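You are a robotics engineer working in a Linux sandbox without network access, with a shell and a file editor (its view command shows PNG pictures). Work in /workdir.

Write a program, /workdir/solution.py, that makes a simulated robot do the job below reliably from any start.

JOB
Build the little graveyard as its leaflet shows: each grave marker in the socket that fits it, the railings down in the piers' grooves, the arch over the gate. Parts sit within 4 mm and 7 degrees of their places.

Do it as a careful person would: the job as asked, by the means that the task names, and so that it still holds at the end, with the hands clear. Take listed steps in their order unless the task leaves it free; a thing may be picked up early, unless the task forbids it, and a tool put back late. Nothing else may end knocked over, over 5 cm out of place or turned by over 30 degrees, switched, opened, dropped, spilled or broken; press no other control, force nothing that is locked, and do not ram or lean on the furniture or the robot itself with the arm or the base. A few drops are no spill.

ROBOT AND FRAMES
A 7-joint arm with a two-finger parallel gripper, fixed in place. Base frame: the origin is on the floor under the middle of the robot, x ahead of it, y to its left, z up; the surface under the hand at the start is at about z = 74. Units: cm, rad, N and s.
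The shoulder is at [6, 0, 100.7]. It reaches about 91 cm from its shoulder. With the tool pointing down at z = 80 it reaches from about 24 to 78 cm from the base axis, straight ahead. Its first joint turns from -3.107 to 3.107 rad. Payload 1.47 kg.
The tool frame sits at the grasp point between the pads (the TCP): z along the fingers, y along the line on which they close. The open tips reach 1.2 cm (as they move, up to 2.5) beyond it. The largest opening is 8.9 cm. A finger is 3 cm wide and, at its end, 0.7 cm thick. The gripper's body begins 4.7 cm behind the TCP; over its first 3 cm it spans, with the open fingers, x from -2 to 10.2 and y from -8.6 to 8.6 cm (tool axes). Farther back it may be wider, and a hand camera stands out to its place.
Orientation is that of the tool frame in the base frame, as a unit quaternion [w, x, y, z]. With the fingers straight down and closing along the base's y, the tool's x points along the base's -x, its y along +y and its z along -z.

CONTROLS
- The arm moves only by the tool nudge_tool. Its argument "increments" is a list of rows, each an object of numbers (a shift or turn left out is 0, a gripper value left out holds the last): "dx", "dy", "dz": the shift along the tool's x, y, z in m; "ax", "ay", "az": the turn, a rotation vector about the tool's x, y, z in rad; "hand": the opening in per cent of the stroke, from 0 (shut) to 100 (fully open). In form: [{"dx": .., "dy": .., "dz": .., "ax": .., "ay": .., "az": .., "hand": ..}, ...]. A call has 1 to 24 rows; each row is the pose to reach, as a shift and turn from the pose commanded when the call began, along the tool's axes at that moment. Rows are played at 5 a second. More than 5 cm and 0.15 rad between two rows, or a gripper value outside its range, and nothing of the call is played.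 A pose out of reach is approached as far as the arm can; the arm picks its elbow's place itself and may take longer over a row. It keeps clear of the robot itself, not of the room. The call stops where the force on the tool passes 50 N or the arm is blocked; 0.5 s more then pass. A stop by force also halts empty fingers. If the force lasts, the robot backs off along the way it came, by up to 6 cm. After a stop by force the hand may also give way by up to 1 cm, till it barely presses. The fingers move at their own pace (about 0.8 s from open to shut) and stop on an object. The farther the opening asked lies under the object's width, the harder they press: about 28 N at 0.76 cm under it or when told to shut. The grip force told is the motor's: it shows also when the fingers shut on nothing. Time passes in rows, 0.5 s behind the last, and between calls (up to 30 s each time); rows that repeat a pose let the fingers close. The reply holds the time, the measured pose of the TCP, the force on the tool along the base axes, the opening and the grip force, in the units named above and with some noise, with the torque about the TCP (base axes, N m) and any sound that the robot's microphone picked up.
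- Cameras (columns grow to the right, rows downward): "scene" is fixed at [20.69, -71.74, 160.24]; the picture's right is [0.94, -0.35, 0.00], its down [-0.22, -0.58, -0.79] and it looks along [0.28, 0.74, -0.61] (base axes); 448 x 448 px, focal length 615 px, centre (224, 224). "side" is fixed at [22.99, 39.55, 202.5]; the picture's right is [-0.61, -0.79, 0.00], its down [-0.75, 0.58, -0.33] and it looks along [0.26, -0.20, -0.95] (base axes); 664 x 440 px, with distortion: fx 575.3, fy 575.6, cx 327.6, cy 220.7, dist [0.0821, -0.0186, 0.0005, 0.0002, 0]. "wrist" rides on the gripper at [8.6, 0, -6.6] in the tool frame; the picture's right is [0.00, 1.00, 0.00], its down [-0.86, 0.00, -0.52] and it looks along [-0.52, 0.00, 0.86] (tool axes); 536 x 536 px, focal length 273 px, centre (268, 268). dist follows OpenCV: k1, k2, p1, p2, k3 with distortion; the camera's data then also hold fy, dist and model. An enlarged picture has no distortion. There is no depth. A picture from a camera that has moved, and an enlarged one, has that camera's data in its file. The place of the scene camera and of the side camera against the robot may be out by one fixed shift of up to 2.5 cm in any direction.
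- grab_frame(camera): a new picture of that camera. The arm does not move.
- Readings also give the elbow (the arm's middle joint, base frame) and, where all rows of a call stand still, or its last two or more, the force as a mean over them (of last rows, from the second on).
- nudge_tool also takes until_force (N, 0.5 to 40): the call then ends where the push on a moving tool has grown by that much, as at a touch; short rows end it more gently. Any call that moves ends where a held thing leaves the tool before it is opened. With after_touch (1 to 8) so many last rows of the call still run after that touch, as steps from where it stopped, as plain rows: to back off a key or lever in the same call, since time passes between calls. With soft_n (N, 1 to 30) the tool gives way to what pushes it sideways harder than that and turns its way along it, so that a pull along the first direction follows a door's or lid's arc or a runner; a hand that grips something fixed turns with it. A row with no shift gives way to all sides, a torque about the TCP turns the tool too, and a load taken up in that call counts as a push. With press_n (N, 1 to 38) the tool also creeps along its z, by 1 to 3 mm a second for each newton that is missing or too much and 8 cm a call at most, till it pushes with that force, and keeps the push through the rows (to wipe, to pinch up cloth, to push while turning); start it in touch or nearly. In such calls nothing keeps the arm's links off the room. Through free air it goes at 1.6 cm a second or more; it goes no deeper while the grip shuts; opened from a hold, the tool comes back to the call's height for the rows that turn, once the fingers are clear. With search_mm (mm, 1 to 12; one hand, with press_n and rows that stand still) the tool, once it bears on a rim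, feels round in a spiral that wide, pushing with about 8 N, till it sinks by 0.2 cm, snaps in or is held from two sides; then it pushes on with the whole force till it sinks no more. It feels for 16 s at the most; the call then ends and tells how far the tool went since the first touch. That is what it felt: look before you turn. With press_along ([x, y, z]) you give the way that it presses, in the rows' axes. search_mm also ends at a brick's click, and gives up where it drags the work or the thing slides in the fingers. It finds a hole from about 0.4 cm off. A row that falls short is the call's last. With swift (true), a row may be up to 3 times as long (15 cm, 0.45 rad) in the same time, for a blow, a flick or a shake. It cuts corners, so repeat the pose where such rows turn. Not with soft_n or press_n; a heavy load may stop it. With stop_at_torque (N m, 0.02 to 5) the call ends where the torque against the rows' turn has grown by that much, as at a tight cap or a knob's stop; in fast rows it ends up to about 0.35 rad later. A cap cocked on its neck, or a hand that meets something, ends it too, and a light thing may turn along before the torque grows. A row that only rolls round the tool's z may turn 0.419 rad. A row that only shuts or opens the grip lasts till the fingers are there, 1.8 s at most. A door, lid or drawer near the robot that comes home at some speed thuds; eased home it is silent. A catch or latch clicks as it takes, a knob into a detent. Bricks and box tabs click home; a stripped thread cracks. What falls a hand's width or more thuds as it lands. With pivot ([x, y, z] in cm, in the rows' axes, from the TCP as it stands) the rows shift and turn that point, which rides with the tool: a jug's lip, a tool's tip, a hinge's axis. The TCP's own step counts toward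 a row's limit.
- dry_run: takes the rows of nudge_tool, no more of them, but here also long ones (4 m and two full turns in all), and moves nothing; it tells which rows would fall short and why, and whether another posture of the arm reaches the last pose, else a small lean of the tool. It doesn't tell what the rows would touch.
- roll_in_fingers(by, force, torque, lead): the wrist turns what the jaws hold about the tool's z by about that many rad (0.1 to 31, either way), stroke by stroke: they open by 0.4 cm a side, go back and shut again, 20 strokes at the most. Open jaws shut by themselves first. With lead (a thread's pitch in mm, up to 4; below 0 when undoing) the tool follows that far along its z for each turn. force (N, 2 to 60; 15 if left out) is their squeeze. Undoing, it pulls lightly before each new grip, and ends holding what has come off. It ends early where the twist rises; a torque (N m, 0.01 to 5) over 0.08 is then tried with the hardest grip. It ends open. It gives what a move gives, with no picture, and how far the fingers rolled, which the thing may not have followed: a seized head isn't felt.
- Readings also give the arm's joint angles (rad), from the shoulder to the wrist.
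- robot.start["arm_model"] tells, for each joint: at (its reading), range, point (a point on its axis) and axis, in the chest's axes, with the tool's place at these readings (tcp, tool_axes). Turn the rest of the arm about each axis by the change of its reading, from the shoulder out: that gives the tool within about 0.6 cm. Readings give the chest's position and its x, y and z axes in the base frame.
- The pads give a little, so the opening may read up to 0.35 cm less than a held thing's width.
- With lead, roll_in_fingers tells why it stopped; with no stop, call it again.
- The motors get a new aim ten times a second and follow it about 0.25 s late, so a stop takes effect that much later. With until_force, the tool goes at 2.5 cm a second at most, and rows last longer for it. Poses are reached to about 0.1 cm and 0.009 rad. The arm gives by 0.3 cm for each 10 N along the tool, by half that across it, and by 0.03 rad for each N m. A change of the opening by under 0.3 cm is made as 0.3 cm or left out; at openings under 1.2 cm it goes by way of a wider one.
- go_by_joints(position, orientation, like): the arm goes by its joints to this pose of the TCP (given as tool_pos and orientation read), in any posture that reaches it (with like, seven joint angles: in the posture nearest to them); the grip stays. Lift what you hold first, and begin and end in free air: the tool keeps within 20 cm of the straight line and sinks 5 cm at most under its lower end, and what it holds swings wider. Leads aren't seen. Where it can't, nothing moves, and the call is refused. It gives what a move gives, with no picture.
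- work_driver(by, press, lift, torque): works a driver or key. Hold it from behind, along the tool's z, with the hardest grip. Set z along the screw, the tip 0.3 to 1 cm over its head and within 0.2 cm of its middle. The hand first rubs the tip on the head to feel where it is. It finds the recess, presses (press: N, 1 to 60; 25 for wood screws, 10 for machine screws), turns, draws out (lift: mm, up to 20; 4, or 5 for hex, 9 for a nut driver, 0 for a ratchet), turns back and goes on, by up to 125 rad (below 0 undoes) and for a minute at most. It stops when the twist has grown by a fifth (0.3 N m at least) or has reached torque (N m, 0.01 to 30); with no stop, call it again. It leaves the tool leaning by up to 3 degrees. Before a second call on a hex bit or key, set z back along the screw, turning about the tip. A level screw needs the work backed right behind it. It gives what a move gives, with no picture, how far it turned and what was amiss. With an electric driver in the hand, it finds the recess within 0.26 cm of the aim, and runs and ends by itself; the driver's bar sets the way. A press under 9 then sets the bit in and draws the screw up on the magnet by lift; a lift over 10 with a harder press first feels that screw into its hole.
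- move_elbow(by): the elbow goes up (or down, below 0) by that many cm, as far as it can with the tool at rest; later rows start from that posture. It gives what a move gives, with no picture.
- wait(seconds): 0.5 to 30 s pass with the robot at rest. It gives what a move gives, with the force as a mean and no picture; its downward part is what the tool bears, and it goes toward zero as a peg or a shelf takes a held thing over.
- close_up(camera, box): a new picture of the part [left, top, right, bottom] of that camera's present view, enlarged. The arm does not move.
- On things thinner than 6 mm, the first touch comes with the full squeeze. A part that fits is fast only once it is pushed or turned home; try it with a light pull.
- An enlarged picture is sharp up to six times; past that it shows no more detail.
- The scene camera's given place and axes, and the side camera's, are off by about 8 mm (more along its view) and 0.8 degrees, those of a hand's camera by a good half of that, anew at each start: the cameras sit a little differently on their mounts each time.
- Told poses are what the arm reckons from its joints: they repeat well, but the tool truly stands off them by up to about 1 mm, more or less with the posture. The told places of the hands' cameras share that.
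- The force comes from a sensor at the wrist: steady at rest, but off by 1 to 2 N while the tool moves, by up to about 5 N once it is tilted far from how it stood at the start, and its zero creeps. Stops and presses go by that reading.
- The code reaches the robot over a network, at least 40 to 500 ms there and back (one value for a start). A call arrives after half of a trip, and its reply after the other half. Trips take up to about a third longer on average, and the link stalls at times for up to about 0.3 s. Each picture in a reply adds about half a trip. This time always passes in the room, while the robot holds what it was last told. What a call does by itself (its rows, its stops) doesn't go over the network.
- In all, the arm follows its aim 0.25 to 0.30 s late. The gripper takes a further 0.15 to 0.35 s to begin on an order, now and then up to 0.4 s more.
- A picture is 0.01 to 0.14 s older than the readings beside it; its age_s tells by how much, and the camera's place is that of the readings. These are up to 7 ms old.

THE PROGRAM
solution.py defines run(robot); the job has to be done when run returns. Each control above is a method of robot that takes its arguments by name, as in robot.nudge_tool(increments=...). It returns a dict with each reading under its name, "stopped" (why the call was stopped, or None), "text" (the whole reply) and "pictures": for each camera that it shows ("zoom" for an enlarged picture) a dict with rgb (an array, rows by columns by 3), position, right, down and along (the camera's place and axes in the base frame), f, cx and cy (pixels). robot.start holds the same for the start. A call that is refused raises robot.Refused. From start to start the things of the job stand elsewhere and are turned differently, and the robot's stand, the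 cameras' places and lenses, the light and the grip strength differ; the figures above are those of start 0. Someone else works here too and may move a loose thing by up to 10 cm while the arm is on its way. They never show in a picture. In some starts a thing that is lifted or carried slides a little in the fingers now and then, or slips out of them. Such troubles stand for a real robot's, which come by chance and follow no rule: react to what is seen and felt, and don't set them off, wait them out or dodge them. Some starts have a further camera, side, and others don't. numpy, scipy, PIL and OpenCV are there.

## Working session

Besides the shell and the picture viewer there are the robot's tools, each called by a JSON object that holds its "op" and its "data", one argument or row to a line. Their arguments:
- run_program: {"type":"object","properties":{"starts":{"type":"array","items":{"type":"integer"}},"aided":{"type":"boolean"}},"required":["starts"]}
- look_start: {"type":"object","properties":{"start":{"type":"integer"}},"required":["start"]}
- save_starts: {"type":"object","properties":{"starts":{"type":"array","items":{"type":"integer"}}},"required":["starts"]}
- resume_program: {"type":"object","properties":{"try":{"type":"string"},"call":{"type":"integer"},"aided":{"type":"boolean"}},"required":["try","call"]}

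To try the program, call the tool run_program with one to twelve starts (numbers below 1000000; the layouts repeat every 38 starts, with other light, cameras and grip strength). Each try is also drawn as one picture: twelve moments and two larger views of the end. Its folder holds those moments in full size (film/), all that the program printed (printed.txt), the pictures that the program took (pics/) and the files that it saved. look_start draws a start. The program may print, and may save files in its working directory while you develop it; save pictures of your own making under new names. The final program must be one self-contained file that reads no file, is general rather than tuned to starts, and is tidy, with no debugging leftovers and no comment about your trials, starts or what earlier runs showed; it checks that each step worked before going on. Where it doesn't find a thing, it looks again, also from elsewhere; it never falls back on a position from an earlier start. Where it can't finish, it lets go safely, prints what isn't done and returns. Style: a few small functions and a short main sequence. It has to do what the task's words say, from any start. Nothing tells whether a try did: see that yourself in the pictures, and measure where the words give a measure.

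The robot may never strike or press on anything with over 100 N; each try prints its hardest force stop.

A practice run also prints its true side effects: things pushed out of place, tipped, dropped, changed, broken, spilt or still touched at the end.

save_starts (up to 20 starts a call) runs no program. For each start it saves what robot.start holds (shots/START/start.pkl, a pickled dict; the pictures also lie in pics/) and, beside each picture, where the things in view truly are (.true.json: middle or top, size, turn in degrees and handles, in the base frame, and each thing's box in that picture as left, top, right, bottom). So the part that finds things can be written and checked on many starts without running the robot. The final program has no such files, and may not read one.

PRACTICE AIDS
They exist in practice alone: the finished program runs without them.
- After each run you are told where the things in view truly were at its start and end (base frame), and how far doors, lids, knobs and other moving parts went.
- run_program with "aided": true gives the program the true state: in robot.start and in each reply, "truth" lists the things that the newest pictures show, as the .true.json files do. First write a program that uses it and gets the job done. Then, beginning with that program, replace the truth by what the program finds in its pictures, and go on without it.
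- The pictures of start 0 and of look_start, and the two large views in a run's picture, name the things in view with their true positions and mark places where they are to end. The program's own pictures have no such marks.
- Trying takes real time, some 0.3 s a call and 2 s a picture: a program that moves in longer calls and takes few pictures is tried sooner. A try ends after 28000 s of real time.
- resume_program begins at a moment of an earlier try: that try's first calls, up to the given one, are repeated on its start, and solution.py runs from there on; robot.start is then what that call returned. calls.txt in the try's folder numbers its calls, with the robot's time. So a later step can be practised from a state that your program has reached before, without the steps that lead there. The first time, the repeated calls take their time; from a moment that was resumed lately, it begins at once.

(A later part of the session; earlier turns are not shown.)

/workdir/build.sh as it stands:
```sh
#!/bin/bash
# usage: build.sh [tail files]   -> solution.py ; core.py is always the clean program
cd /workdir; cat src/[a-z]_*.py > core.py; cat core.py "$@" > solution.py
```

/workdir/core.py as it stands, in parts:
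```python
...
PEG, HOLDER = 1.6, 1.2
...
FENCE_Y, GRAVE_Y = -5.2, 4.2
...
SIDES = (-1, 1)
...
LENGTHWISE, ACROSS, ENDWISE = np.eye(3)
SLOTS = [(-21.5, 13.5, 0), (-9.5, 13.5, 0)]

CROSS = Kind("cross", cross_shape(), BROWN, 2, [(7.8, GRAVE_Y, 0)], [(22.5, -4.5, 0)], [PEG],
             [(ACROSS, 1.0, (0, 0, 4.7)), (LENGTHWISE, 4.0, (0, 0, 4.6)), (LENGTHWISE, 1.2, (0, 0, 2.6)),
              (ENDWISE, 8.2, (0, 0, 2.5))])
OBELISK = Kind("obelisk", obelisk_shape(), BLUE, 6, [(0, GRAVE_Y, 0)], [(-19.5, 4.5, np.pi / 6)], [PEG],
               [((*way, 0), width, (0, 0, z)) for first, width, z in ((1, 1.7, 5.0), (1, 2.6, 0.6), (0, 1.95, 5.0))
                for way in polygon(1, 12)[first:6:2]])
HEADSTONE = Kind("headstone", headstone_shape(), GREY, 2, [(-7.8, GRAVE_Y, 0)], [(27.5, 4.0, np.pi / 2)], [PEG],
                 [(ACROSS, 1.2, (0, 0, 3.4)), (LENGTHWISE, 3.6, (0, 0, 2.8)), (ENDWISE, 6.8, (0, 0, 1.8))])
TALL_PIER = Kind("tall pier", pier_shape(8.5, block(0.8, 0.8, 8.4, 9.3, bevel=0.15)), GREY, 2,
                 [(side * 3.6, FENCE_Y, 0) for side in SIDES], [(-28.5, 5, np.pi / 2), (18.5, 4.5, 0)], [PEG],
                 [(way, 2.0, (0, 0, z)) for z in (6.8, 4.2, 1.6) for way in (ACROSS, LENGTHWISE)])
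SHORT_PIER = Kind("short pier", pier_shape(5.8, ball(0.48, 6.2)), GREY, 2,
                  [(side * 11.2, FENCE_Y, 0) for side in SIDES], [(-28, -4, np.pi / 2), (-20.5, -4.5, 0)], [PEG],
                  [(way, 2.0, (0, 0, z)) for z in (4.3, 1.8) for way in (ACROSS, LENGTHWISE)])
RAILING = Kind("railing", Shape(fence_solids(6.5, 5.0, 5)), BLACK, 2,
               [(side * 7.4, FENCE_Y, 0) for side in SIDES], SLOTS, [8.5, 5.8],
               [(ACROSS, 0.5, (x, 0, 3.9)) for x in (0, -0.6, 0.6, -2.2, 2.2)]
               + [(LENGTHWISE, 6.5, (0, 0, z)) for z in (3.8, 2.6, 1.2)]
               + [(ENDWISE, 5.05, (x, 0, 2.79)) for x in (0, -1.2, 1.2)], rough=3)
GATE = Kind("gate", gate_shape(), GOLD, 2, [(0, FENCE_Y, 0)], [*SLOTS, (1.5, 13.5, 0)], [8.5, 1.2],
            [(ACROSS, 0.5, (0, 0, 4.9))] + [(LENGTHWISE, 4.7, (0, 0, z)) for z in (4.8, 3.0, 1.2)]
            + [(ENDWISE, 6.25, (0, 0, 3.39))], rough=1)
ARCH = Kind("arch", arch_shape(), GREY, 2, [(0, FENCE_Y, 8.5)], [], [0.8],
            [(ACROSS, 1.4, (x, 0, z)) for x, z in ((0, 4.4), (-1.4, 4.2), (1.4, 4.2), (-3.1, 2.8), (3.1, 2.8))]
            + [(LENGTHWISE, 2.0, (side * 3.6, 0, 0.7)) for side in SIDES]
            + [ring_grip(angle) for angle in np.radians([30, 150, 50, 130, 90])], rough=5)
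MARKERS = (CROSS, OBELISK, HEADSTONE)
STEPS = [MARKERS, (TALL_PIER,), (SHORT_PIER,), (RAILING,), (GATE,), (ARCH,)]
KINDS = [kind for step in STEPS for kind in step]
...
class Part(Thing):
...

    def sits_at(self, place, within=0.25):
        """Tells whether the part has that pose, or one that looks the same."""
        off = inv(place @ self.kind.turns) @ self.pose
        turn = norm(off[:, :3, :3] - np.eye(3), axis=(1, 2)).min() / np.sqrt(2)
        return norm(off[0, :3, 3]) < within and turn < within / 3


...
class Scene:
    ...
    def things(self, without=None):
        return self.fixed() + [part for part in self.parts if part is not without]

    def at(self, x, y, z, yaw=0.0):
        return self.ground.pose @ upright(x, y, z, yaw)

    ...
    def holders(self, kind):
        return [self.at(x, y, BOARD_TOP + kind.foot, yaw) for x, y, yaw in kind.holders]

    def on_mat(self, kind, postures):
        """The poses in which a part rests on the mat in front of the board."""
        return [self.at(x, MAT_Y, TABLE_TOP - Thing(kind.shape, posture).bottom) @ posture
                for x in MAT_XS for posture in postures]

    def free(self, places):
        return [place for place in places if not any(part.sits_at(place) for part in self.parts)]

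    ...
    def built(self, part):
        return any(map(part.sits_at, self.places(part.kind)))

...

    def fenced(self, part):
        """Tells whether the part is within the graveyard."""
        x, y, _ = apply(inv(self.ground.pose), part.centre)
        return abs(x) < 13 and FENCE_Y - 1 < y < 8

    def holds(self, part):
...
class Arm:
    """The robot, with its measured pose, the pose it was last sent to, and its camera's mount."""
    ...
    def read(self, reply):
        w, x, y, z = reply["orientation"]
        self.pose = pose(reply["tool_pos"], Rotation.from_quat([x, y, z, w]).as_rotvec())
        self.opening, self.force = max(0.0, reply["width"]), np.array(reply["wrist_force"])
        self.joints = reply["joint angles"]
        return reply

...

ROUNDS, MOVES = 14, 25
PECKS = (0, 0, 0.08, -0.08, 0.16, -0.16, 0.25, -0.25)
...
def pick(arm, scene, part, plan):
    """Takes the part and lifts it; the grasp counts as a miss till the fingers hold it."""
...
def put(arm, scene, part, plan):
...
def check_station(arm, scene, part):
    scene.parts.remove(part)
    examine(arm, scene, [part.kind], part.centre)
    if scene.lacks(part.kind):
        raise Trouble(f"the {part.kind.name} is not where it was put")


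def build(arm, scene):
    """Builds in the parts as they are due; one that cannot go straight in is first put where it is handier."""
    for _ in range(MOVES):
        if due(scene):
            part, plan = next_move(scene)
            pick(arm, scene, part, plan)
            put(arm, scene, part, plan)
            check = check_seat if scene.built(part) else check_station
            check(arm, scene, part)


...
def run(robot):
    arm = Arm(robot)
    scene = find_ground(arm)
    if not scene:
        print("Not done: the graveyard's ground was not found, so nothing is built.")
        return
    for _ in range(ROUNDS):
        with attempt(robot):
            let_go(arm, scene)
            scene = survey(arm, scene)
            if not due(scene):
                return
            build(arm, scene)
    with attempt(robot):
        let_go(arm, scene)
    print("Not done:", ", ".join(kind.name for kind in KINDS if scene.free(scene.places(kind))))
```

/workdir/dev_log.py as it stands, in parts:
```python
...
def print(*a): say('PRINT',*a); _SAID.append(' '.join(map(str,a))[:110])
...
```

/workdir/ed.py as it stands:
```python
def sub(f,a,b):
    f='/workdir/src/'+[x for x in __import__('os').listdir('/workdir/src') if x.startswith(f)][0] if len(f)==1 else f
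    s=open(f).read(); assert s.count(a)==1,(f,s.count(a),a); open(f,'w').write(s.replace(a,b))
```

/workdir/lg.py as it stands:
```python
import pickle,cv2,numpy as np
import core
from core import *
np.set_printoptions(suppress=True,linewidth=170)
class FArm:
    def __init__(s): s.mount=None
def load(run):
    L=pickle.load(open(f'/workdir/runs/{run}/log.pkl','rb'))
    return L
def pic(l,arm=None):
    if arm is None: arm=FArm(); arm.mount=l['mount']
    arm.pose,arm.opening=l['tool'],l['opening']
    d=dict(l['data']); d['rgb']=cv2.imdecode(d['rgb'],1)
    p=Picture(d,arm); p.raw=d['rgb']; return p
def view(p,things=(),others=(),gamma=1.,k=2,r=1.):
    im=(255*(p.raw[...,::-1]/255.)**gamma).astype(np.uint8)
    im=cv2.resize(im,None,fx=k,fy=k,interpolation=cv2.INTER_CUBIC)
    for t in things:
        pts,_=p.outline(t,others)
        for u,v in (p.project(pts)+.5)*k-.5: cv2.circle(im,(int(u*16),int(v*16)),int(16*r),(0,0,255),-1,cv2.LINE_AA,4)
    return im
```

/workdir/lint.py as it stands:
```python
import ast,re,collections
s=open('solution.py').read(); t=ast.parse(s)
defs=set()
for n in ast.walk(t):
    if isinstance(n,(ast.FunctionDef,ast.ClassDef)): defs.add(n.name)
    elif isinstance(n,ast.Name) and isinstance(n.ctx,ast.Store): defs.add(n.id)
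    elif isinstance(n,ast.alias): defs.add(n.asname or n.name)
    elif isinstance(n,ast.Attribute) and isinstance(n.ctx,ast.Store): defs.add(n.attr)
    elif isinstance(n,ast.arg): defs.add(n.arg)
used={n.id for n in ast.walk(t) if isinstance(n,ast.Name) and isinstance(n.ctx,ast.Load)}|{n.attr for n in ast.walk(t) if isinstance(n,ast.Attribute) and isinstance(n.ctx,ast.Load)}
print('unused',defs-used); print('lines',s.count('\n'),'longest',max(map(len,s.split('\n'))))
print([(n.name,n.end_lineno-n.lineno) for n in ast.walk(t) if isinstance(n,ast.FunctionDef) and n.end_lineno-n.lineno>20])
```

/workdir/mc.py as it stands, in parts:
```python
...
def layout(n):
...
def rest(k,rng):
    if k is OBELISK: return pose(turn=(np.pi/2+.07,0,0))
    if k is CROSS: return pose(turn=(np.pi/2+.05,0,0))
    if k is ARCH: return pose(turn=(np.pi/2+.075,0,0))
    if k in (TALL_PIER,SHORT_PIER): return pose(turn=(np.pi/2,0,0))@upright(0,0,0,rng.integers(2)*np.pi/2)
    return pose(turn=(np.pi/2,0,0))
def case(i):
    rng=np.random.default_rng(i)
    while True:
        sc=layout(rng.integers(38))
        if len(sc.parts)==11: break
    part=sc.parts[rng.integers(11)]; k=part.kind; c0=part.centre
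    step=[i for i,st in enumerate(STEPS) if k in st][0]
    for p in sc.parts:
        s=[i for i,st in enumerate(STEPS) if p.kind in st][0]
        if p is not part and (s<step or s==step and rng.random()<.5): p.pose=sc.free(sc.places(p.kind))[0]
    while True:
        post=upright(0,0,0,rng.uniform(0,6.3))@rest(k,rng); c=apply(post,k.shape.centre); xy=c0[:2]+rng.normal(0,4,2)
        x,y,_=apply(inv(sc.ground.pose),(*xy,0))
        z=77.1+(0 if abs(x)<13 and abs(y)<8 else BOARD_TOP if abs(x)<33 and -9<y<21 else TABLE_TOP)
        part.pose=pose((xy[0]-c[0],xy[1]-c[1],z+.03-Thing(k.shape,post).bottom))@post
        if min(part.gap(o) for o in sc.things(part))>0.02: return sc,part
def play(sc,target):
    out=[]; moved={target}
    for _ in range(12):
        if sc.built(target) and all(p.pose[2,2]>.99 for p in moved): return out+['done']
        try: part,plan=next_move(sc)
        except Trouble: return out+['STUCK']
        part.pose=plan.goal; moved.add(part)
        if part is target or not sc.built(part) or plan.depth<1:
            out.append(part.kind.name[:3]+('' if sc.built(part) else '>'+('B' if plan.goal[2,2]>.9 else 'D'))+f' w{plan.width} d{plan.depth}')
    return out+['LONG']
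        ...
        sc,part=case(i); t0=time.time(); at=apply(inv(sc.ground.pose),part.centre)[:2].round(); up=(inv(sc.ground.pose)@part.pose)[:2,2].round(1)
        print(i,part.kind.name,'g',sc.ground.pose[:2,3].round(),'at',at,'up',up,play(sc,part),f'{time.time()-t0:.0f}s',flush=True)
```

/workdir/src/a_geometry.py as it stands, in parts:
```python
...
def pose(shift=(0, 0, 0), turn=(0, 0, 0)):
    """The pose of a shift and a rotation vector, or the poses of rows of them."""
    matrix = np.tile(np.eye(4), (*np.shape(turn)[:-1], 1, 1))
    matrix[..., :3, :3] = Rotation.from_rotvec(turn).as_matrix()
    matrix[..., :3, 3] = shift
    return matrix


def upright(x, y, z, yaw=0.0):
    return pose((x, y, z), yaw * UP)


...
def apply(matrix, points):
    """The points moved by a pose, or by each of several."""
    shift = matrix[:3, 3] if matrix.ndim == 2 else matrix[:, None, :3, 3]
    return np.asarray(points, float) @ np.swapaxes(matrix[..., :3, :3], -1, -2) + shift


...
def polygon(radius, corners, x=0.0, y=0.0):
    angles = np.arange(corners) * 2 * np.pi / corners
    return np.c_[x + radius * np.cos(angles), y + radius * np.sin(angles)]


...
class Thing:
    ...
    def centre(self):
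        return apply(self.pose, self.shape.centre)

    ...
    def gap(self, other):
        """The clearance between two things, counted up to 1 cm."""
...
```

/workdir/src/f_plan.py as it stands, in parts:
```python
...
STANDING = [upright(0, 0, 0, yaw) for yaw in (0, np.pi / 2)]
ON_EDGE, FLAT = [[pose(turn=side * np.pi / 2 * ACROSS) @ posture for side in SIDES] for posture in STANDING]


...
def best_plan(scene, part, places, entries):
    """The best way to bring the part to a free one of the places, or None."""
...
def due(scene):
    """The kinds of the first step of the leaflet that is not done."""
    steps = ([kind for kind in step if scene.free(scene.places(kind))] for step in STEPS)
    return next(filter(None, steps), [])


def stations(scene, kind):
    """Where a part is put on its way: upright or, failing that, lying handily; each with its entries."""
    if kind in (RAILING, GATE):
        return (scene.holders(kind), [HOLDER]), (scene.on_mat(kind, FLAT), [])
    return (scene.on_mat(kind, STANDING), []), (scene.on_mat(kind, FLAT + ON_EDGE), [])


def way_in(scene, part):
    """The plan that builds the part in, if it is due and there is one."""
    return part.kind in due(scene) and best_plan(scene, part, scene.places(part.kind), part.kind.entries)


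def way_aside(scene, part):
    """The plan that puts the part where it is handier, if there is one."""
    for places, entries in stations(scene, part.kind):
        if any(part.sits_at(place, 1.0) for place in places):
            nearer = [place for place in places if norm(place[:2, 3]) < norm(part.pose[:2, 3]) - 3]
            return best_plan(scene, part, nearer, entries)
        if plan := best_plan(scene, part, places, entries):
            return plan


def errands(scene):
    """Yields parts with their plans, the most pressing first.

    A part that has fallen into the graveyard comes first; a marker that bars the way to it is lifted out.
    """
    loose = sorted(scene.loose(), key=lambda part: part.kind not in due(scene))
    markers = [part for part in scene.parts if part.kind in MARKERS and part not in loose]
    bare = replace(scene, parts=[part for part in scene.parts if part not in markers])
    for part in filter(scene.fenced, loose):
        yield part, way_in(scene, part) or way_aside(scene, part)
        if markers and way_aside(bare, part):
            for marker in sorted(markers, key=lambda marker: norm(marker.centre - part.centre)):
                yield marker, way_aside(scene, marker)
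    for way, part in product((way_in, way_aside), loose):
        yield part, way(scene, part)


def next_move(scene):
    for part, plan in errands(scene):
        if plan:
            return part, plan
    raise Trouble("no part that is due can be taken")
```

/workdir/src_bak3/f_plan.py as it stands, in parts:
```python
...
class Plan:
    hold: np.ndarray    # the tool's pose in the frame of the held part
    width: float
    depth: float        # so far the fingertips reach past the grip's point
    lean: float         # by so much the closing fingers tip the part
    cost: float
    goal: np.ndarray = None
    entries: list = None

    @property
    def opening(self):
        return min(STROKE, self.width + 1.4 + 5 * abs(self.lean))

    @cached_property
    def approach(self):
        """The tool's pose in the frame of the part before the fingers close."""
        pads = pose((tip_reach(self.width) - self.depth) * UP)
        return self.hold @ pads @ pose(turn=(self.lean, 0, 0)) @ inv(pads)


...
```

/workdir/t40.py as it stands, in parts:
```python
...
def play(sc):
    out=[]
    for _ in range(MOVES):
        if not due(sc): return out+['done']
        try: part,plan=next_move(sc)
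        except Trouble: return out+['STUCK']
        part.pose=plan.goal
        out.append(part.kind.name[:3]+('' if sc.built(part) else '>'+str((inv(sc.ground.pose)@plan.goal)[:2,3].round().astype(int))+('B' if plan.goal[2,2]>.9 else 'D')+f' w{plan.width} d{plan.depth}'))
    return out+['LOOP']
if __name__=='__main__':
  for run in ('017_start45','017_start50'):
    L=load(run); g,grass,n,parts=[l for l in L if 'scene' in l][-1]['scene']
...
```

```bash
cd /workdir; grep -H "== arch [BD]" runs/01[5678]*/log.txt | grep -v start53 | cut -c1-190; echo; grep -H "== \(railing\|gate\) D" runs/01[5678]*/log.txt | cut -c1-190; echo; cat o1.txt o2.txt | grep " arch " | cut -c1-170; cat o1.txt o2.txt | awk '{print $NF}' | sort -n | tail -8 | tr '\n' ' '
```

```text
runs/017_start50/log.txt:== arch B [71.5 -2.7 78.1] tilt 0 w 1.4 d 1.0 tip 0.0 pick lean 0 roll 0.6 cam -0.0 put lean 0 roll -1.4 cam 0.0 goal [37.8  7.  74. ] call 394 [533s]
runs/018_start54/log.txt:== arch B [53.6 -0.9 80.1] tilt 42 w 1.9 d 0.35 tip 0.0 pick lean 42 roll 0.7 cam 0.3 put lean 62 roll -1.0 cam -0.3 goal [37.7  7.  74. ] call 620 [849s]
runs/018_start54/log.txt:== arch B [53.6 -0.9 80.2] tilt 42 w 1.9 d 0.35 tip 0.0 pick lean 42 roll -0.5 cam 0.3 put lean 62 roll -0.9 cam -0.3 goal [ 37.8 -23.   74. ] call 660 [905s]

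runs/016_start19/log.txt:== railing D [72.3 17.6 75.7] tilt 81 w 5.05 d 0.2 tip 0.0 pick lean 11 roll 1.4 cam 0.1 put lean 0 roll -0.1 cam -0.0 goal [42.8 -7.9 74.1] call 390 [811s]
runs/016_start19/log.txt:== railing D [72.6 17.7 75.8] tilt 80 w 5.05 d 0.2 tip 0.0 pick lean 11 roll 1.5 cam 0.1 put lean 0 roll -0.1 cam -0.0 goal [42.8 -7.9 74.1] call 447 [952s]
runs/016_start19/log.txt:== railing D [73.  17.9 75.8] tilt 88 w 6.5 d 0.2 tip 0.0 pick lean 12 roll -0.1 cam 0.0 put lean 0 roll -1.7 cam 0.0 goal [42.8 -7.9 74.1] call 501 [1107s]
runs/016_start32/log.txt:== gate D [ 60.5 -16.9  77.3] tilt 90 w 4.7 d 0.2 tip 0.0 pick lean 0 roll -0.2 cam -0.0 put lean 0 roll -2.0 cam -0.0 goal [ 42.8 -18.1  74.3] call 390 [848s]
runs/016_start33/log.txt:== gate D [70.  -9.7 76.8] tilt 64 w 4.7 d 0.17 tip 0.0 pick lean 6 roll -0.1 cam -0.1 put lean 20 roll 1.5 cam 0.3 goal [42.8 -8.  74.2] call 566 [1116s]
runs/016_start34/log.txt:== gate D [64.8 -9.  76.9] tilt 64 w 4.7 d 0.35 tip 0.0 pick lean 26 roll -0.0 cam -0.4 put lean 0 roll 1.5 cam -0.0 goal [37.8 -7.9 74.2] call 376 [761s]
runs/016_start35/log.txt:== railing D [64.5 17.3 75. ] tilt 90 w 6.5 d 0.2 tip 0.0 pick lean 0 roll 0.3 cam -0.0 put lean 0 roll 1.6 cam 0.0 goal [37.8 -2.9 74.2] call 319 [608s]
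runs/017_start45/log.txt:== gate D [ 50.9 -17.7  76.1] tilt 123 w 4.7 d 0.35 tip 0.0 pick lean 33 roll -0.4 cam 0.5 put lean 0 roll 1.2 cam -0.0 goal [ 42.8 -17.9  74.3] call 695 [901s]
runs/018_start52/log.txt:== railing D [55.7 -2.7 78. ] tilt 90 w 5.05 d 0.17 tip 0.0 pick lean 7 roll 0.2 cam -0.1 put lean 20 roll 0.1 cam -0.3 goal [37.9  7.  74.2] call 351 [504s]
runs/018_start54/log.txt:== railing D [54.1  0.  77.4] tilt 90 w 6.5 d 0.35 tip 0.0 pick lean 0 roll 0.1 cam -0.0 put lean 0 roll 1.5 cam -0.0 goal [37.8 -3.  74.3] call 359 [520s]
runs/018_start54/log.txt:== railing D [54.4 -0.8 77.3] tilt 90 w 6.5 d 0.2 tip 0.0 pick lean 0 roll 0.1 cam -0.0 put lean 0 roll -1.7 cam -0.0 goal [37.8 -3.  74.3] call 417 [622s]
runs/018_start56/log.txt:== gate D [70.3 18.6 76.1] tilt 106 w 4.7 d 0.17 tip 0.0 pick lean 4 roll 0.3 cam 0.1 put lean 20 roll -1.5 cam 0.3 goal [37.7 -3.  74.3] call 490 [631s]
runs/018_start57/log.txt:== gate D [61.5 -1.4 77.6] tilt 85 w 6.25 d 0.2 tip 0.0 pick lean 5 roll -0.4 cam 0.0 put lean 0 roll 0.4 cam 0.0 goal [42.8 12.  74.2] call 451 [631s]

0 arch g [ 61. -18.] at [11. 18.] up [-0.1  1. ] ['arc>D w2.0 d0.55', 'arc>B w1.9 d0.35', 'arc w1.4 d1.0', 'done'] 4s
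15 arch g [56. -3.] at [17. 10.] up [ 0.4 -0.9] ['arc>B w1.9 d0.35', 'arc w1.4 d1.0', 'done'] 2s
23 arch g [ 61. -13.] at [20. 17.] up [-0.6 -0.8] ['arc>B w1.9 d0.35', 'arc w1.4 d1.0', 'done'] 1s
27 arch g [56. 17.] at [13. 17.] up [ 0.9 -0.4] ['arc>B w1.9 d0.35', 'arc w1.4 d1.0', 'done'] 3s
37 arch g [56. 17.] at [29. 14.] up [-0.4  0.9] ['arc>B w1.9 d0.35', 'arc w1.4 d1.0', 'done'] 0s
43 arch g [61. -8.] at [-5. 19.] up [-0.4  0.9] ['arc>D w2.0 d0.5', 'arc>B w1.9 d0.35', 'arc w1.4 d1.0', 'done'] 4s
56 arch g [ 56. -13.] at [10. 19.] up [-0.2 -1. ] ['arc>B w1.9 d0.35', 'arc w1.4 d1.0', 'done'] 1s
57 arch g [61. -8.] at [ 7. 18.] up [-1.   0.2] ['arc>B w1.9 d0.35', 'arc w1.4 d1.0', 'done'] 1s
97 arch g [ 61. -13.] at [22. 17.] up [-0.9  0.4] ['arc>B w1.9 d0.35', 'arc w1.4 d1.0', 'done'] 1s
105 arch g [61. -8.] at [10. 20.] up [-0.8  0.6] ['arc>B w1.9 d0.35', 'arc w1.4 d1.0', 'done'] 0s
107 arch g [ 56. -13.] at [12. 18.] up [-1.  0.] ['arc>D w2.0 d0.55', 'STUCK'] 6s
115 arch g [56.  7.] at [10. 15.] up [-0.8 -0.6] ['arc>B w1.9 d0.35', 'arc w1.4 d1.0', 'done'] 2s
123 arch g [56. 17.] at [15. 20.] up [0.4 0.9] ['arc>D w2.0 d0.55', 'arc>B w1.9 d0.35', 'arc w1.4 d1.0', 'done'] 4s
128 arch g [ 56. -23.] at [15. 17.] up [ 1.  -0.1] ['arc>B w1.9 d0.35', 'arc w1.4 d1.0', 'done'] 0s
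131 arch g [56.  7.] at [10. 12.] up [-0.8 -0.6] ['arc>D w2.0 d0.55', 'arc>B w1.9 d0.35', 'arc w1.4 d1.0', 'done'] 4s
140 arch g [56.  7.] at [25. 15.] up [0.2 1. ] ['arc>D w2.0 d0.55', 'arc>B w1.9 d0.35', 'arc w1.4 d1.0', 'done'] 3s
148 arch g [61.  2.] at [20. 11.] up [0.2 1. ] ['arc>D w2.0 d0.55', 'arc>B w1.9 d0.35', 'arc w1.4 d1.0', 'done'] 3s
3s 3s 4s 4s 4s 4s 6s 424s 
```

```bash
cd /workdir; python3 - <<'EOF'
from ed import sub
s=open('src/f_plan.py').read()
s=s[:s.index('def stations(scene, kind):')]+'''def way_in(scene, part):
    """The plan that builds the part in, if it is due and there is one."""
    return part.kind in due(scene) and best_plan(scene, part, scene.places(part.kind), part.kind.entries)


def way_up(scene, part):
    """The plan that stands the part in a holder or on the mat or, if it is there, brings it nearer."""
    kind = part.kind
    places, entries = (scene.holders(kind), [HOLDER]) if kind in THIN else (scene.on_mat(kind, STANDING), [])
    if any(part.sits_at(place, 1.0) for place in places):
        places = [place for place in places if norm(place[:2, 3]) < norm(part.pose[:2, 3]) - 3]
    return best_plan(scene, part, places, entries)


def way_down(scene, part):
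    """The plan that lays the part on the mat so that it can be stood up from there."""
    places, lying = scene.on_mat(part.kind, FLAT + ON_EDGE * (part.kind in STOUT)), part
    while plan := best_plan(scene, part, places := [p for p in places if not lying.sits_at(p, 1.0)], []):
        lying = replace(part, pose=plan.goal)
        if way_up(scene.without([part]), lying):
            return plan


def way_aside(scene, part):
    """The plan that puts the part where it is handier, if there is one."""
    return way_up(scene, part) or ((part.toppled or scene.astray(part)) and way_down(scene, part))


def blockers(scene, part):
    """The loose parts and markers near the part, if it could be taken without them."""
    near = [other for other in scene.without([part]).parts
            if norm(other.centre - part.centre) < 14 and (other.kind in MARKERS or not scene.built(other))]
    if near and way_aside(scene.without(near), part):
        yield from sorted(near, key=lambda other: norm(other.centre - part.centre))


def errands(scene):
    """Yields parts with their plans: first for those that have fallen, then for those that are due."""
    loose = sorted(scene.loose(), key=lambda part: part.kind not in due(scene))
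    fallen = list(filter(scene.astray, loose))
    for parts in (fallen, [part for part in loose if part.kind in due(scene) and part not in fallen]):
        for way, part in product((way_in, way_aside), parts):
            yield part, way(scene, part)
        for part in parts:
            yield from ((other, way_up(scene, other) or way_down(scene, other)) for other in blockers(scene, part))


def next_move(scene):
    """The most pressing part that can be taken and its plan, or None."""
    return next(((part, plan) for part, plan in errands(scene) if plan), None) if due(scene) else None


'''
open('src/f_plan.py','w').write(s)
sub('f','''ON_EDGE, FLAT = [[pose(turn=side * np.pi / 2 * ACROSS) @ posture for side in SIDES] for posture in STANDING]
''','''ON_EDGE, FLAT = [[upright(0, 0, 0, yaw) @ pose(turn=np.pi / 2 * LENGTHWISE) @ posture
                  for yaw in (-np.pi / 2, 0, np.pi / 2)] for posture in STANDING[::-1]]
''')
sub('b','''STEPS = [''','''THIN, STOUT = (RAILING, GATE), (OBELISK, HEADSTONE, TALL_PIER, SHORT_PIER)
STEPS = [''')
sub('b','''               [((*way, 0), width, (0, 0, z)) for first, width, z in ((1, 1.7, 5.0), (1, 2.6, 0.6), (0, 1.95, 5.0))
                for way in polygon(1, 12)[first:6:2]])''','''               [((*way, 0), width, (0, 0, z))
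                for first, width, z in ((1, 1.7, 5.0), (1, 2.6, 0.6), (0, 1.95, 5.0), (1, 1.9, 3.2), (1, 1.55, 6.8))
                for way in polygon(1, 12)[first:6:2]], rough=3)''')
sub('b','''    def sits_at(self, place''','''    @property
    def toppled(self):
        return self.pose[2, 2] < 0.95

    def sits_at(self, place''')
sub('b','''    def at(self, x, y, z''','''    def without(self, parts):
        return replace(self, parts=[part for part in self.parts if part not in parts])

    def at(self, x, y, z''')
sub('b','''    def fenced(self, part):
        """Tells whether the part is within the graveyard."""
        x, y, _ = apply(inv(self.ground.pose), part.centre)
        return abs(x) < 13 and FENCE_Y - 1 < y < 8
''','''    def astray(self, part):
        """Tells whether a loose part is within the graveyard, or lies anywhere but on the mat."""
        x, y, _ = apply(inv(self.ground.pose), part.centre)
        return (abs(x) < 13 and FENCE_Y - 1 < y < 8) or (part.toppled and y > -9)
''')
sub('h','''    for _ in range(MOVES):
        if due(scene):
            part, plan = next_move(scene)
            pick(arm, scene, part, plan)
            put(arm, scene, part, plan)
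            check = check_seat if scene.built(part) else check_station
            check(arm, scene, part)
''','''    for _ in range(MOVES):
        if not (move := next_move(scene)):
            break
        part, plan = move
        pick(arm, scene, part, plan)
        put(arm, scene, part, plan)
        check = check_seat if scene.built(part) else check_station
        check(arm, scene, part)
''')
sub('h','''    arm = Arm(robot)
''','''    arm, stalls = Arm(robot), 0
''')
sub('h','''            build(arm, scene)
    with''','''            build(arm, scene)
            stalls += bool(due(scene))
        if stalls == STALLS:
            break
    with''')
sub('h','ROUNDS, MOVES = 14, 25','ROUNDS, MOVES, STALLS = 20, 25, 4')
sub('mc.py','''        try: part,plan=next_move(sc)
        except Trouble: return out+['STUCK']
''','''        m=next_move(sc)
        if not m: return out+['STUCK']
        part,plan=m
''')
sub('mc.py','range(12)','range(20)')
sub('t40.py','''        try: part,plan=next_move(sc)
        except Trouble: return out+['STUCK']
''','''        m=next_move(sc)
        if not m: return out+['STUCK']
        part,plan=m
''')
EOF
./build.sh; python3 lint.py
cat > t47.py <<'EOF'
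from mc import *
for n in range(38):
    sc=layout(n); o=[p for p in sc.parts if p.kind is OBELISK]
    if o and norm(o[0].centre[:2]-(72.9,-8.5))<.3: break
print('layout',n); part=o[0]
for p in sc.parts:
    if p.kind in (CROSS,HEADSTONE): p.pose=sc.places(p.kind)[0]
for yaw in (np.pi-.07,-.07):
    for dx in (0,-.5):
        s=replace(sc,parts=[replace(p) for p in sc.parts]); q=s.parts[sc.parts.index(part)]
        post=upright(0,0,0,yaw)@rest(OBELISK,None); c=apply(post,OBELISK.shape.centre)
        q.pose=pose((72.2+dx-c[0],-2-c[1],74.93-Thing(OBELISK.shape,post).bottom))@post; t0=time.time()
        print(q.centre.round(1),q.pose[:2,2].round(1),round(min(q.gap(o) for o in s.things(q)[2:]),2),play(s,q),f'{time.time()-t0:.0f}s',flush=True)
EOF
export OMP_NUM_THREADS=1; (timeout 560 python3 t47.py > o1.txt 2>&1 &); timeout 560 python3 mc.py - 107 125 0 43 123 131 140 148 > o2.txt 2>&1; sleep 45; cat o1.txt o2.txt | cut -c1-260
```

```text
unused {'_', '__init__', 'run'}
lines 1339 longest 123
[('fit', 22), ('best_plan', 25), ('match', 22)]
layout 4
[72.2 -2.  76.1] [0.1 1. ] 0.83 ['obe>D w1.55 d0.55', 'obe w1.7 d0.55', 'done'] 3s
[71.7 -2.  76.1] [0.1 1. ] 0.4 ['obe>D w1.55 d0.55', 'obe w1.7 d0.55', 'done'] 2s
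[72.2 -2.  76.1] [-0.1 -1. ] 0.93 ['obe>D w2.6 d0.17', 'obe w1.7 d0.55', 'done'] 2s
[71.7 -2.  76.1] [-0.1 -1. ] 0.8 ['obe>D w2.6 d0.17', 'obe w1.7 d0.55', 'done'] 2s
107 arch g [ 56. -13.] at [12. 18.] up [-1.  0.] ['arc>D w2.0 d0.55', 'arc>B w1.9 d0.35', 'arc w1.4 d1.0', 'done'] 10s
125 obelisk g [56.  7.] at [-2. 17.] up [-0.5 -0.9] ['gat>D w4.7 d0.17', 'arc>B w1.4 d1.0', 'obe>D w2.6 d0.17', 'obe w1.7 d0.55', 'gat>B w4.7 d0.17', 'done'] 18s
0 arch g [ 61. -18.] at [11. 18.] up [-0.1  1. ] ['arc>D w2.0 d0.55', 'arc>B w1.9 d0.35', 'arc w1.4 d1.0', 'done'] 5s
43 arch g [61. -8.] at [-5. 19.] up [-0.4  0.9] ['arc>D w2.0 d0.5', 'arc>B w1.9 d0.35', 'arc w1.4 d1.0', 'done'] 5s
123 arch g [56. 17.] at [15. 20.] up [0.4 0.9] ['arc>D w2.0 d0.55', 'arc>B w1.9 d0.35', 'arc w1.4 d1.0', 'done'] 5s
131 arch g [56.  7.] at [10. 12.] up [-0.8 -0.6] ['arc>D w2.0 d0.55', 'arc>B w1.9 d0.35', 'arc w1.4 d1.0', 'done'] 6s
140 arch g [56.  7.] at [25. 15.] up [0.2 1. ] ['arc>D w2.0 d0.55', 'arc>B w1.9 d0.35', 'arc w1.4 d1.0', 'done'] 5s
148 arch g [61.  2.] at [20. 11.] up [0.2 1. ] ['arc>D w2.0 d0.55', 'arc>B w1.9 d0.35', 'arc w1.4 d1.0', 'done'] 5s
```

```bash
cd /workdir; python3 - <<'EOF'
from ed import sub
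sub('mc.py','''xy=c0[:2]+rng.normal(0,4,2)
''','''xy=c0[:2]+rng.normal(0,4,2)
        if i>=1000 and rng.random()<.4: xy=xy+rng.random()*(sc.free(sc.places(k))[0][:2,3]-c0[:2])
''')
sub('mc.py','''        if min(part.gap(o) for o in sc.things(part))>0.02: return sc,part
''','''        if min(part.gap(o) for o in sc.things(part))>0.02:
            if i<1000: return sc,part
            a=rng.uniform(0,6.3); step=pose((.1*np.cos(a),.1*np.sin(a),0))
            for _ in range(40):
                nxt=replace(part,pose=step@part.pose)
                if min(nxt.gap(o) for o in sc.things(part))<0.02: return sc,part
                part.pose=nxt.pose
                x,y,_=apply(inv(sc.ground.pose),part.centre)
                if z>77 and not(abs(x)<13 and abs(y)<8) or z>74.5 and not(abs(x)<33 and -9<y<21): break
''')
EOF
export OMP_NUM_THREADS=1; (timeout 1700 python3 mc.py 1000 1100 > o1.txt 2>&1 &); timeout 1700 python3 mc.py 1100 1200 > o2.txt 2>&1; sleep 2; cat o1.txt o2.txt | wc -l; cat o1.txt o2.txt | grep -v "'done'" | cut -c1-230
```

```text
200
1004 short pier g [ 56. -13.] at [-1. -4.] up [ 0.5 -0.9] ['STUCK'] 1s
1025 obelisk g [ 56. -13.] at [ 1. 11.] up [ 1. -0.] ['STUCK'] 5s
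1058 short pier g [56. -3.] at [ -9. -11.] up [-1.   0.1] ['STUCK'] 0s
1097 railing g [61.  2.] at [-5. 17.] up [-0.6 -0.8] ['hea>B w1.2 d1.0', 'hea>B w1.2 d1.0', 'hea>B w1.2 d1.0', 'hea>B w1.2 d1.0', 'hea>B w1.2 d1.0', 'hea>B w1.2 d1.0', 'hea>B w1.2 d1.0', 'hea>B w1.2 d1.0', 'hea>B w1.2 d1.0', 'hea>
1175 arch g [56. -3.] at [ 4. 12.] up [ 0.9 -0.4] ['STUCK'] 2s
```

```bash
cd /workdir; cat o1.txt o2.txt | grep "'done'" | awk -F"'" 'NF>9' | cut -c1-250; cat > t48.py <<'EOF'
from mc import *
ims=[]
for i in map(int,sys.argv[1:]):
    sc,part=case(i); im=np.full((400,400,3),255,np.uint8); c=part.centre
    px=lambda p:np.c_[200-(p[:,1]-c[1])*12,200-(p[:,0]-c[0])*12]
    for t in sc.things()[:2]+sc.things()[3:]:
        P=apply(t.pose,t.shape.skin)
        for (u,v),z in zip(px(P),P[:,2]): cv2.circle(im,(int(u),int(v)),1,(0,0,255) if t is part else (160,160,160) if not isinstance(t,Part) else (200,80,0),-1)
    cv2.putText(im,str(i),(5,20),0,.6,(0,0,0)); ims.append(im)
    print(i,part.kind.name,part.centre.round(1),[(getattr(getattr(o,'kind',None),'name','fixed'),round(part.gap(o),2)) for o in sc.things(part) if part.gap(o)<1])
ims+= [ims[0]*0]*(-len(ims)%3)
cv2.imwrite('v/cases.png',np.vstack([np.hstack(ims[i:i+3]) for i in range(0,len(ims),3)]))
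EOF
python3 t48.py 1004 1025 1058 1097 1175
```

```text
1000 railing g [ 61. -18.] at [-4. 17.] up [0. 1.] ['hea>B w1.2 d1.0', 'rai>D w6.5 d0.17', 'rai>B w6.5 d0.17', 'rai w0.5 d1.0', 'done'] 14s
1018 gate g [61. -8.] at [ 8. 18.] up [ 1.  -0.3] ['arc>B w1.4 d1.0', 'gat>D w6.25 d0.17', 'gat>B w4.7 d0.17', 'gat w0.5 d1.0', 'done'] 8s
1021 railing g [56. 17.] at [-3.  1.] up [0.4 0.9] ['obe>B w1.7 d1.0', 'rai>D w5.05 d0.2', 'rai>B w6.5 d0.17', 'rai w0.5 d1.0', 'done'] 8s
1033 obelisk g [ 56. -13.] at [-8. 17.] up [ 0.9 -0.5] ['rai>D w6.5 d0.17', 'obe>D w2.6 d0.17', 'hea w3.6 d0.55', 'obe w1.7 d0.55', 'rai>B w6.5 d0.17', 'done'] 13s
1072 railing g [ 56. -13.] at [-9. 18.] up [ 0.6 -0.8] ['rai>D w6.5 d0.17', 'rai>D w6.5 d0.35', 'rai>B w6.5 d0.17', 'rai>B w6.5 d0.17', 'rai w0.5 d1.0', 'done'] 27s
1083 railing g [61. -8.] at [-22.  10.] up [-0.1  1. ] ['rai>D w6.5 d0.35', 'rai w0.5 d0.5', 'rai>B w6.5 d0.17', 'rai w0.5 d1.0', 'done'] 4s
1093 headstone g [ 61. -18.] at [22.  7.] up [ 0.9 -0.5] ['tal>B w2.0 d1.0', 'hea>D w6.8 d0.35', 'hea>B w3.6 d0.35', 'hea w1.2 d1.0', 'done'] 1s
1094 headstone g [ 56. -13.] at [-3. 11.] up [-1.   0.1] ['rai>D w6.5 d0.17', 'obe>B w1.7 d1.0', 'hea>D w6.8 d0.17', 'hea w3.6 d0.35', 'rai>B w6.5 d0.17', 'done'] 13s
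1095 railing g [ 61. -13.] at [3. 1.] up [-0.4  0.9] ['obe>B w1.7 d1.0', 'rai>D w5.05 d0.17', 'rai>B w6.5 d0.17', 'rai w0.5 d1.0', 'done'] 6s
1098 railing g [61. -8.] at [ 8. -0.] up [-0.6  0.8] ['cro>B w1.0 d1.0', 'rai>D w6.5 d0.35', 'rai>B w6.5 d0.17', 'rai w0.5 d1.0', 'done'] 4s
1102 railing g [56. -3.] at [3. 1.] up [ 0.4 -0.9] ['obe>B w1.7 d1.0', 'rai>D w5.05 d0.2', 'rai>B w6.5 d0.17', 'rai w0.5 d1.0', 'done'] 8s
1110 railing g [ 56. -13.] at [-12.  20.] up [-1.  -0.1] ['rai>D w6.5 d0.17', 'rai>D w5.05 d0.17', 'rai>B w6.5 d0.17', 'rai>B w6.5 d0.17', 'rai w0.5 d1.0', 'done'] 24s
1129 railing g [ 61. -18.] at [-15.  20.] up [-0.4 -0.9] ['rai>D w6.5 d0.17', 'rai>D w6.5 d0.17', 'rai>B w6.5 d0.17', 'rai>B w6.5 d0.17', 'rai w0.5 d1.0', 'done'] 25s
1134 railing g [ 56. -23.] at [ 2. -1.] up [-0.5  0.8] ['obe>B w1.7 d1.0', 'cro>B w1.0 d1.0', 'rai>B w6.5 d0.17', 'rai w0.5 d1.0', 'done'] 3s
1145 railing g [ 61. -13.] at [ 7. -0.] up [-0.6  0.8] ['cro>B w1.0 d1.0', 'rai>D w6.5 d0.35', 'rai>B w6.5 d0.17', 'rai w0.5 d1.0', 'done'] 4s
1190 railing g [56.  7.] at [-10.  17.] up [-0.3 -1. ] ['rai>B w0.5 d1.0', 'rai>D w6.5 d0.35', 'rai>B w6.5 d0.17', 'rai w0.5 d1.0', 'done'] 16s
1197 gate g [56. 17.] at [ 6. 16.] up [-0.8  0.5] ['gat>D w6.25 d0.2', 'gat>B w4.7 d0.17', 'gat>B w4.7 d1.0', 'gat w0.5 d1.0', 'done'] 19s
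1004 short pier [ 51.8 -11.6  78.1] [('fixed', np.float64(0.03)), ('tall pier', np.float64(0.09))]
1025 obelisk [ 67.  -13.8  76.1] [('fixed', np.float64(0.03)), ('fixed', np.float64(0.93)), ('gate', np.float64(0.55))]
1058 short pier [45.3  5.8 75. ] [('fixed', np.float64(0.07)), ('fixed', np.float64(0.03))]
1097 railing [77.4  6.8 75.2] [('fixed', np.float64(0.03)), ('fixed', np.float64(0.93))]
1175 arch [68.3 -6.9 75.8] [('fixed', np.float64(0.67)), ('fixed', np.float64(0.03)), ('fixed', np.float64(0.93))]
```

View /workdir/v/cases.png

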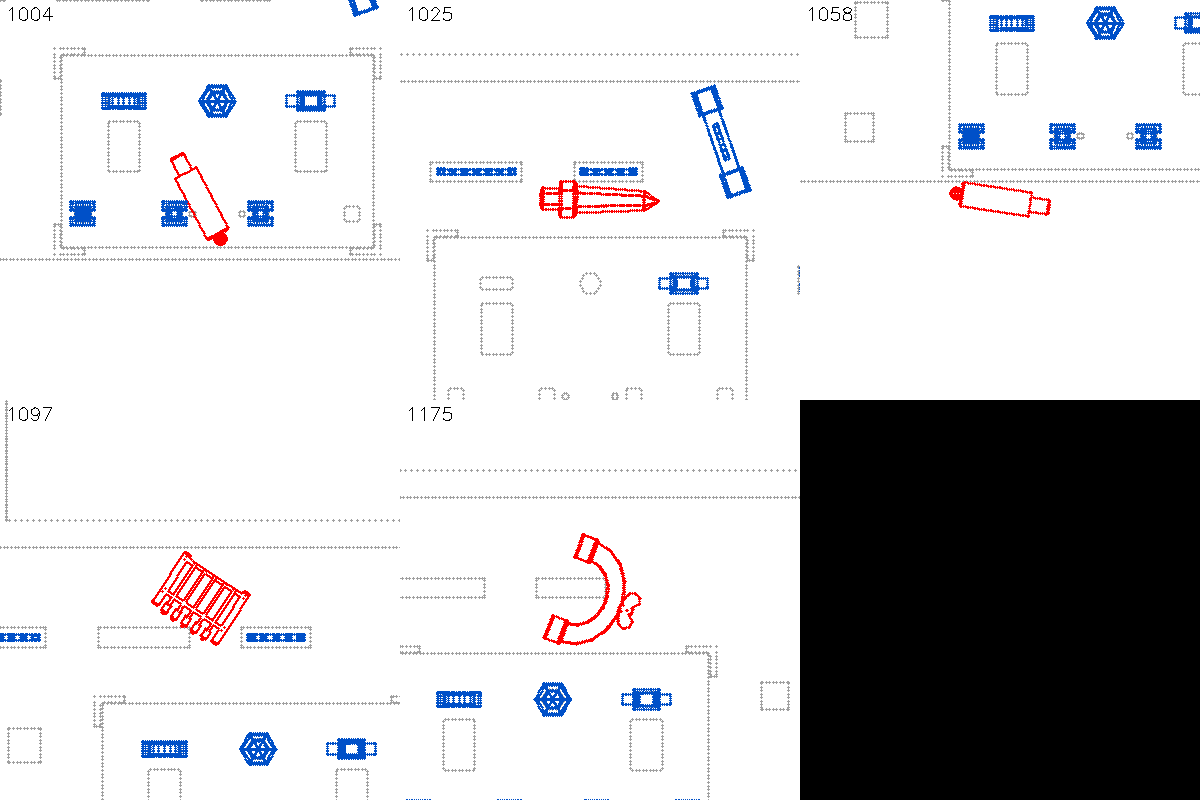

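```bash
cd /workdir; python3 - <<'EOF'
from ed import sub
s=open('src/f_plan.py').read()
a,b=s.index('def blockers('),s.index('def errands(')
s=s[:a]+'''def way_clear(scene, part):
    """A loose part or a marker that bars the way to the part, and the plan that puts it aside."""
    near = [other for other in scene.without([part]).parts
            if norm(other.centre - part.centre) < 14 and (other.kind in MARKERS or not scene.built(other))]
    near.sort(key=lambda other: norm(other.centre - part.centre))
    plans = {other: plan for other in near if (plan := way_up(scene, other) or way_down(scene, other))}
    for group in [[other] for other in plans] + [list(plans)]:
        if group and way_aside(scene.without(group), part):
            return group[0], plans[group[0]]
    return None, None


'''+s[b:]
open('src/f_plan.py','w').write(s)
sub('f','''        for part in parts:
            yield from ((other, way_up(scene, other) or way_down(scene, other)) for other in blockers(scene, part))
''','''        yield from (way_clear(scene, part) for part in parts)
''')
sub('f','''    places, lying = scene.on_mat(part.kind, FLAT + ON_EDGE * (part.kind in STOUT)), part
    while plan := best_plan(scene, part, places := [p for p in places if not lying.sits_at(p, 1.0)], []):
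        lying = replace(part, pose=plan.goal)
        if way_up(scene.without([part]), lying):
            return plan
''','''    places = scene.on_mat(part.kind, FLAT + ON_EDGE if part.kind in STOUT else FLAT)
    places = [place for place in places if not part.sits_at(place, 1.0)]
    while plan := best_plan(scene, part, places, []):
        lying = replace(part, pose=plan.goal)
        if way_up(scene.without([part]), lying):
            return plan
        places = [place for place in places if not lying.sits_at(place)]
''')
sub('b','''               [((*way, 0), width, (0, 0, z))
                for first, width, z in ((1, 1.7, 5.0), (1, 2.6, 0.6), (0, 1.95, 5.0), (1, 1.9, 3.2), (1, 1.55, 6.8))
                for way in polygon(1, 12)[first:6:2]], rough=3)''','''               [((*way, 0), width, (0, 0, z))
                for ways, width, z in ((FLATS, 1.7, 5.0), (FLATS, 2.6, 0.6), (RIDGES, 1.95, 5.0),
                                       (FLATS, 1.9, 3.2), (FLATS, 1.55, 6.8), (FLATS, 1.56, -1.0))
                for way in ways], rough=6)''')
sub('b','''SLOTS = [''','''RIDGES, FLATS = polygon(1, 12)[0:6:2], polygon(1, 12)[1:6:2]
PEG_GRIPS = [(way, 1.2, (0, 0, -1.0)) for way in (ACROSS, LENGTHWISE)]
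SLOTS = [''')
sub('b','''for z in (6.8, 4.2, 1.6) for way in (ACROSS, LENGTHWISE)])''','''for z in (6.8, 4.2, 1.6) for way in (ACROSS, LENGTHWISE)] + PEG_GRIPS, rough=2)''')
sub('b','''for z in (4.3, 1.8) for way in (ACROSS, LENGTHWISE)])''','''for z in (4.3, 1.8) for way in (ACROSS, LENGTHWISE)] + PEG_GRIPS, rough=2)''')
EOF
./build.sh; python3 lint.py
export OMP_NUM_THREADS=1; (timeout 560 python3 mc.py - 1004 1025 1058 1097 1175 1000 1018 1033 1072 1083 1093 > o1.txt 2>&1 &); timeout 560 python3 mc.py - 125 1094 1110 1129 1134 1190 1197 > o2.txt 2>&1; sleep 20; cat o1.txt o2.txt | cut -c1-230
```

```text
unused {'__init__', 'run', '_'}
lines 1347 longest 123
[('fit', 22), ('best_plan', 25), ('match', 22)]
1004 short pier g [ 56. -13.] at [-1. -4.] up [ 0.5 -0.9] ['sho>D w1.2 d0.55', 'sho w2.0 d0.55', 'done'] 1s
1025 obelisk g [ 56. -13.] at [ 1. 11.] up [ 1. -0.] ['STUCK'] 38s
1058 short pier g [56. -3.] at [ -9. -11.] up [-1.   0.1] ['STUCK'] 1s
1097 railing g [61.  2.] at [-5. 17.] up [-0.6 -0.8] ['STUCK'] 7s
1175 arch g [56. -3.] at [ 4. 12.] up [ 0.9 -0.4] ['STUCK'] 3s
1000 railing g [ 61. -18.] at [-4. 17.] up [0. 1.] ['hea>B w1.2 d1.0', 'rai>D w6.5 d0.17', 'rai>B w6.5 d0.17', 'rai w0.5 d1.0', 'done'] 14s
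1018 gate g [61. -8.] at [ 8. 18.] up [ 1.  -0.3] ['arc>B w1.4 d1.0', 'gat>D w6.25 d0.17', 'gat>B w4.7 d0.17', 'gat w0.5 d1.0', 'done'] 7s
1033 obelisk g [ 56. -13.] at [-8. 17.] up [ 0.9 -0.5] ['obe>D w1.56 d0.55', 'hea w3.6 d0.55', 'obe w1.7 d0.55', 'done'] 3s
1072 railing g [ 56. -13.] at [-9. 18.] up [ 0.6 -0.8] ['rai>D w6.5 d0.17', 'rai>D w6.5 d0.35', 'rai>B w6.5 d0.17', 'rai>B w6.5 d0.17', 'rai w0.5 d1.0', 'done'] 28s
1083 railing g [61. -8.] at [-22.  10.] up [-0.1  1. ] ['rai>D w6.5 d0.35', 'rai w0.5 d0.5', 'rai>B w6.5 d0.17', 'rai w0.5 d1.0', 'done'] 4s
1093 headstone g [ 61. -18.] at [22.  7.] up [ 0.9 -0.5] ['tal>B w2.0 d1.0', 'hea>D w6.8 d0.35', 'hea>B w3.6 d0.35', 'hea w1.2 d1.0', 'done'] 2s
125 obelisk g [56.  7.] at [-2. 17.] up [-0.5 -0.9] ['obe>D w1.56 d0.55', 'obe w1.7 d0.55', 'done'] 4s
1094 headstone g [ 56. -13.] at [-3. 11.] up [-1.   0.1] ['rai>D w6.5 d0.17', 'obe>B w1.7 d1.0', 'hea>D w6.8 d0.17', 'hea w3.6 d0.35', 'rai>B w6.5 d0.17', 'done'] 17s
1110 railing g [ 56. -13.] at [-12.  20.] up [-1.  -0.1] ['rai>D w6.5 d0.17', 'rai>D w5.05 d0.17', 'rai>B w6.5 d0.17', 'rai>B w6.5 d0.17', 'rai w0.5 d1.0', 'done'] 25s
1129 railing g [ 61. -18.] at [-15.  20.] up [-0.4 -0.9] ['rai>D w6.5 d0.17', 'rai>D w6.5 d0.17', 'rai>B w6.5 d0.17', 'rai>B w6.5 d0.17', 'rai w0.5 d1.0', 'done'] 24s
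1134 railing g [ 56. -23.] at [ 2. -1.] up [-0.5  0.8] ['obe>B w1.7 d1.0', 'cro>B w1.0 d1.0', 'rai>B w6.5 d0.17', 'rai w0.5 d1.0', 'done'] 7s
1190 railing g [56.  7.] at [-10.  17.] up [-0.3 -1. ] ['rai>B w0.5 d1.0', 'rai>D w6.5 d0.35', 'rai>B w6.5 d0.17', 'rai w0.5 d1.0', 'done'] 19s
1197 gate g [56. 17.] at [ 6. 16.] up [-0.8  0.5] ['gat>D w6.25 d0.2', 'gat>B w4.7 d0.17', 'gat>B w4.7 d1.0', 'gat w0.5 d1.0', 'done'] 19s
```

```bash
cd /workdir; cat > dev_lay.py <<'EOF'


_build=build; _LAID=[]
def build(arm,scene):
    """practice only: first lay the arch and one thin part flat"""
    if not _LAID:
        rng=np.random.default_rng(int(abs(scene.grass.astype(float)).sum()*1e6))
        skip=any(p.kind is CROSS and norm(p.centre[:2]-(31.4,-19.3))<1 for p in scene.parts)
        _LAID.append([] if skip else [ARCH,THIN[rng.integers(2)]])
    while _LAID[0]:
        kind=_LAID[0].pop(0)
        for part in [p for p in scene.parts if p.kind is kind]:
            plan=way_down(scene,part)
            if plan:
                pick(arm,scene,part,plan); put(arm,scene,part,plan); check_station(arm,scene,part); break
    return _build(arm,scene)
EOF
./build.sh dev_log.py dev_lay.py
```

```text
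(no output)
```

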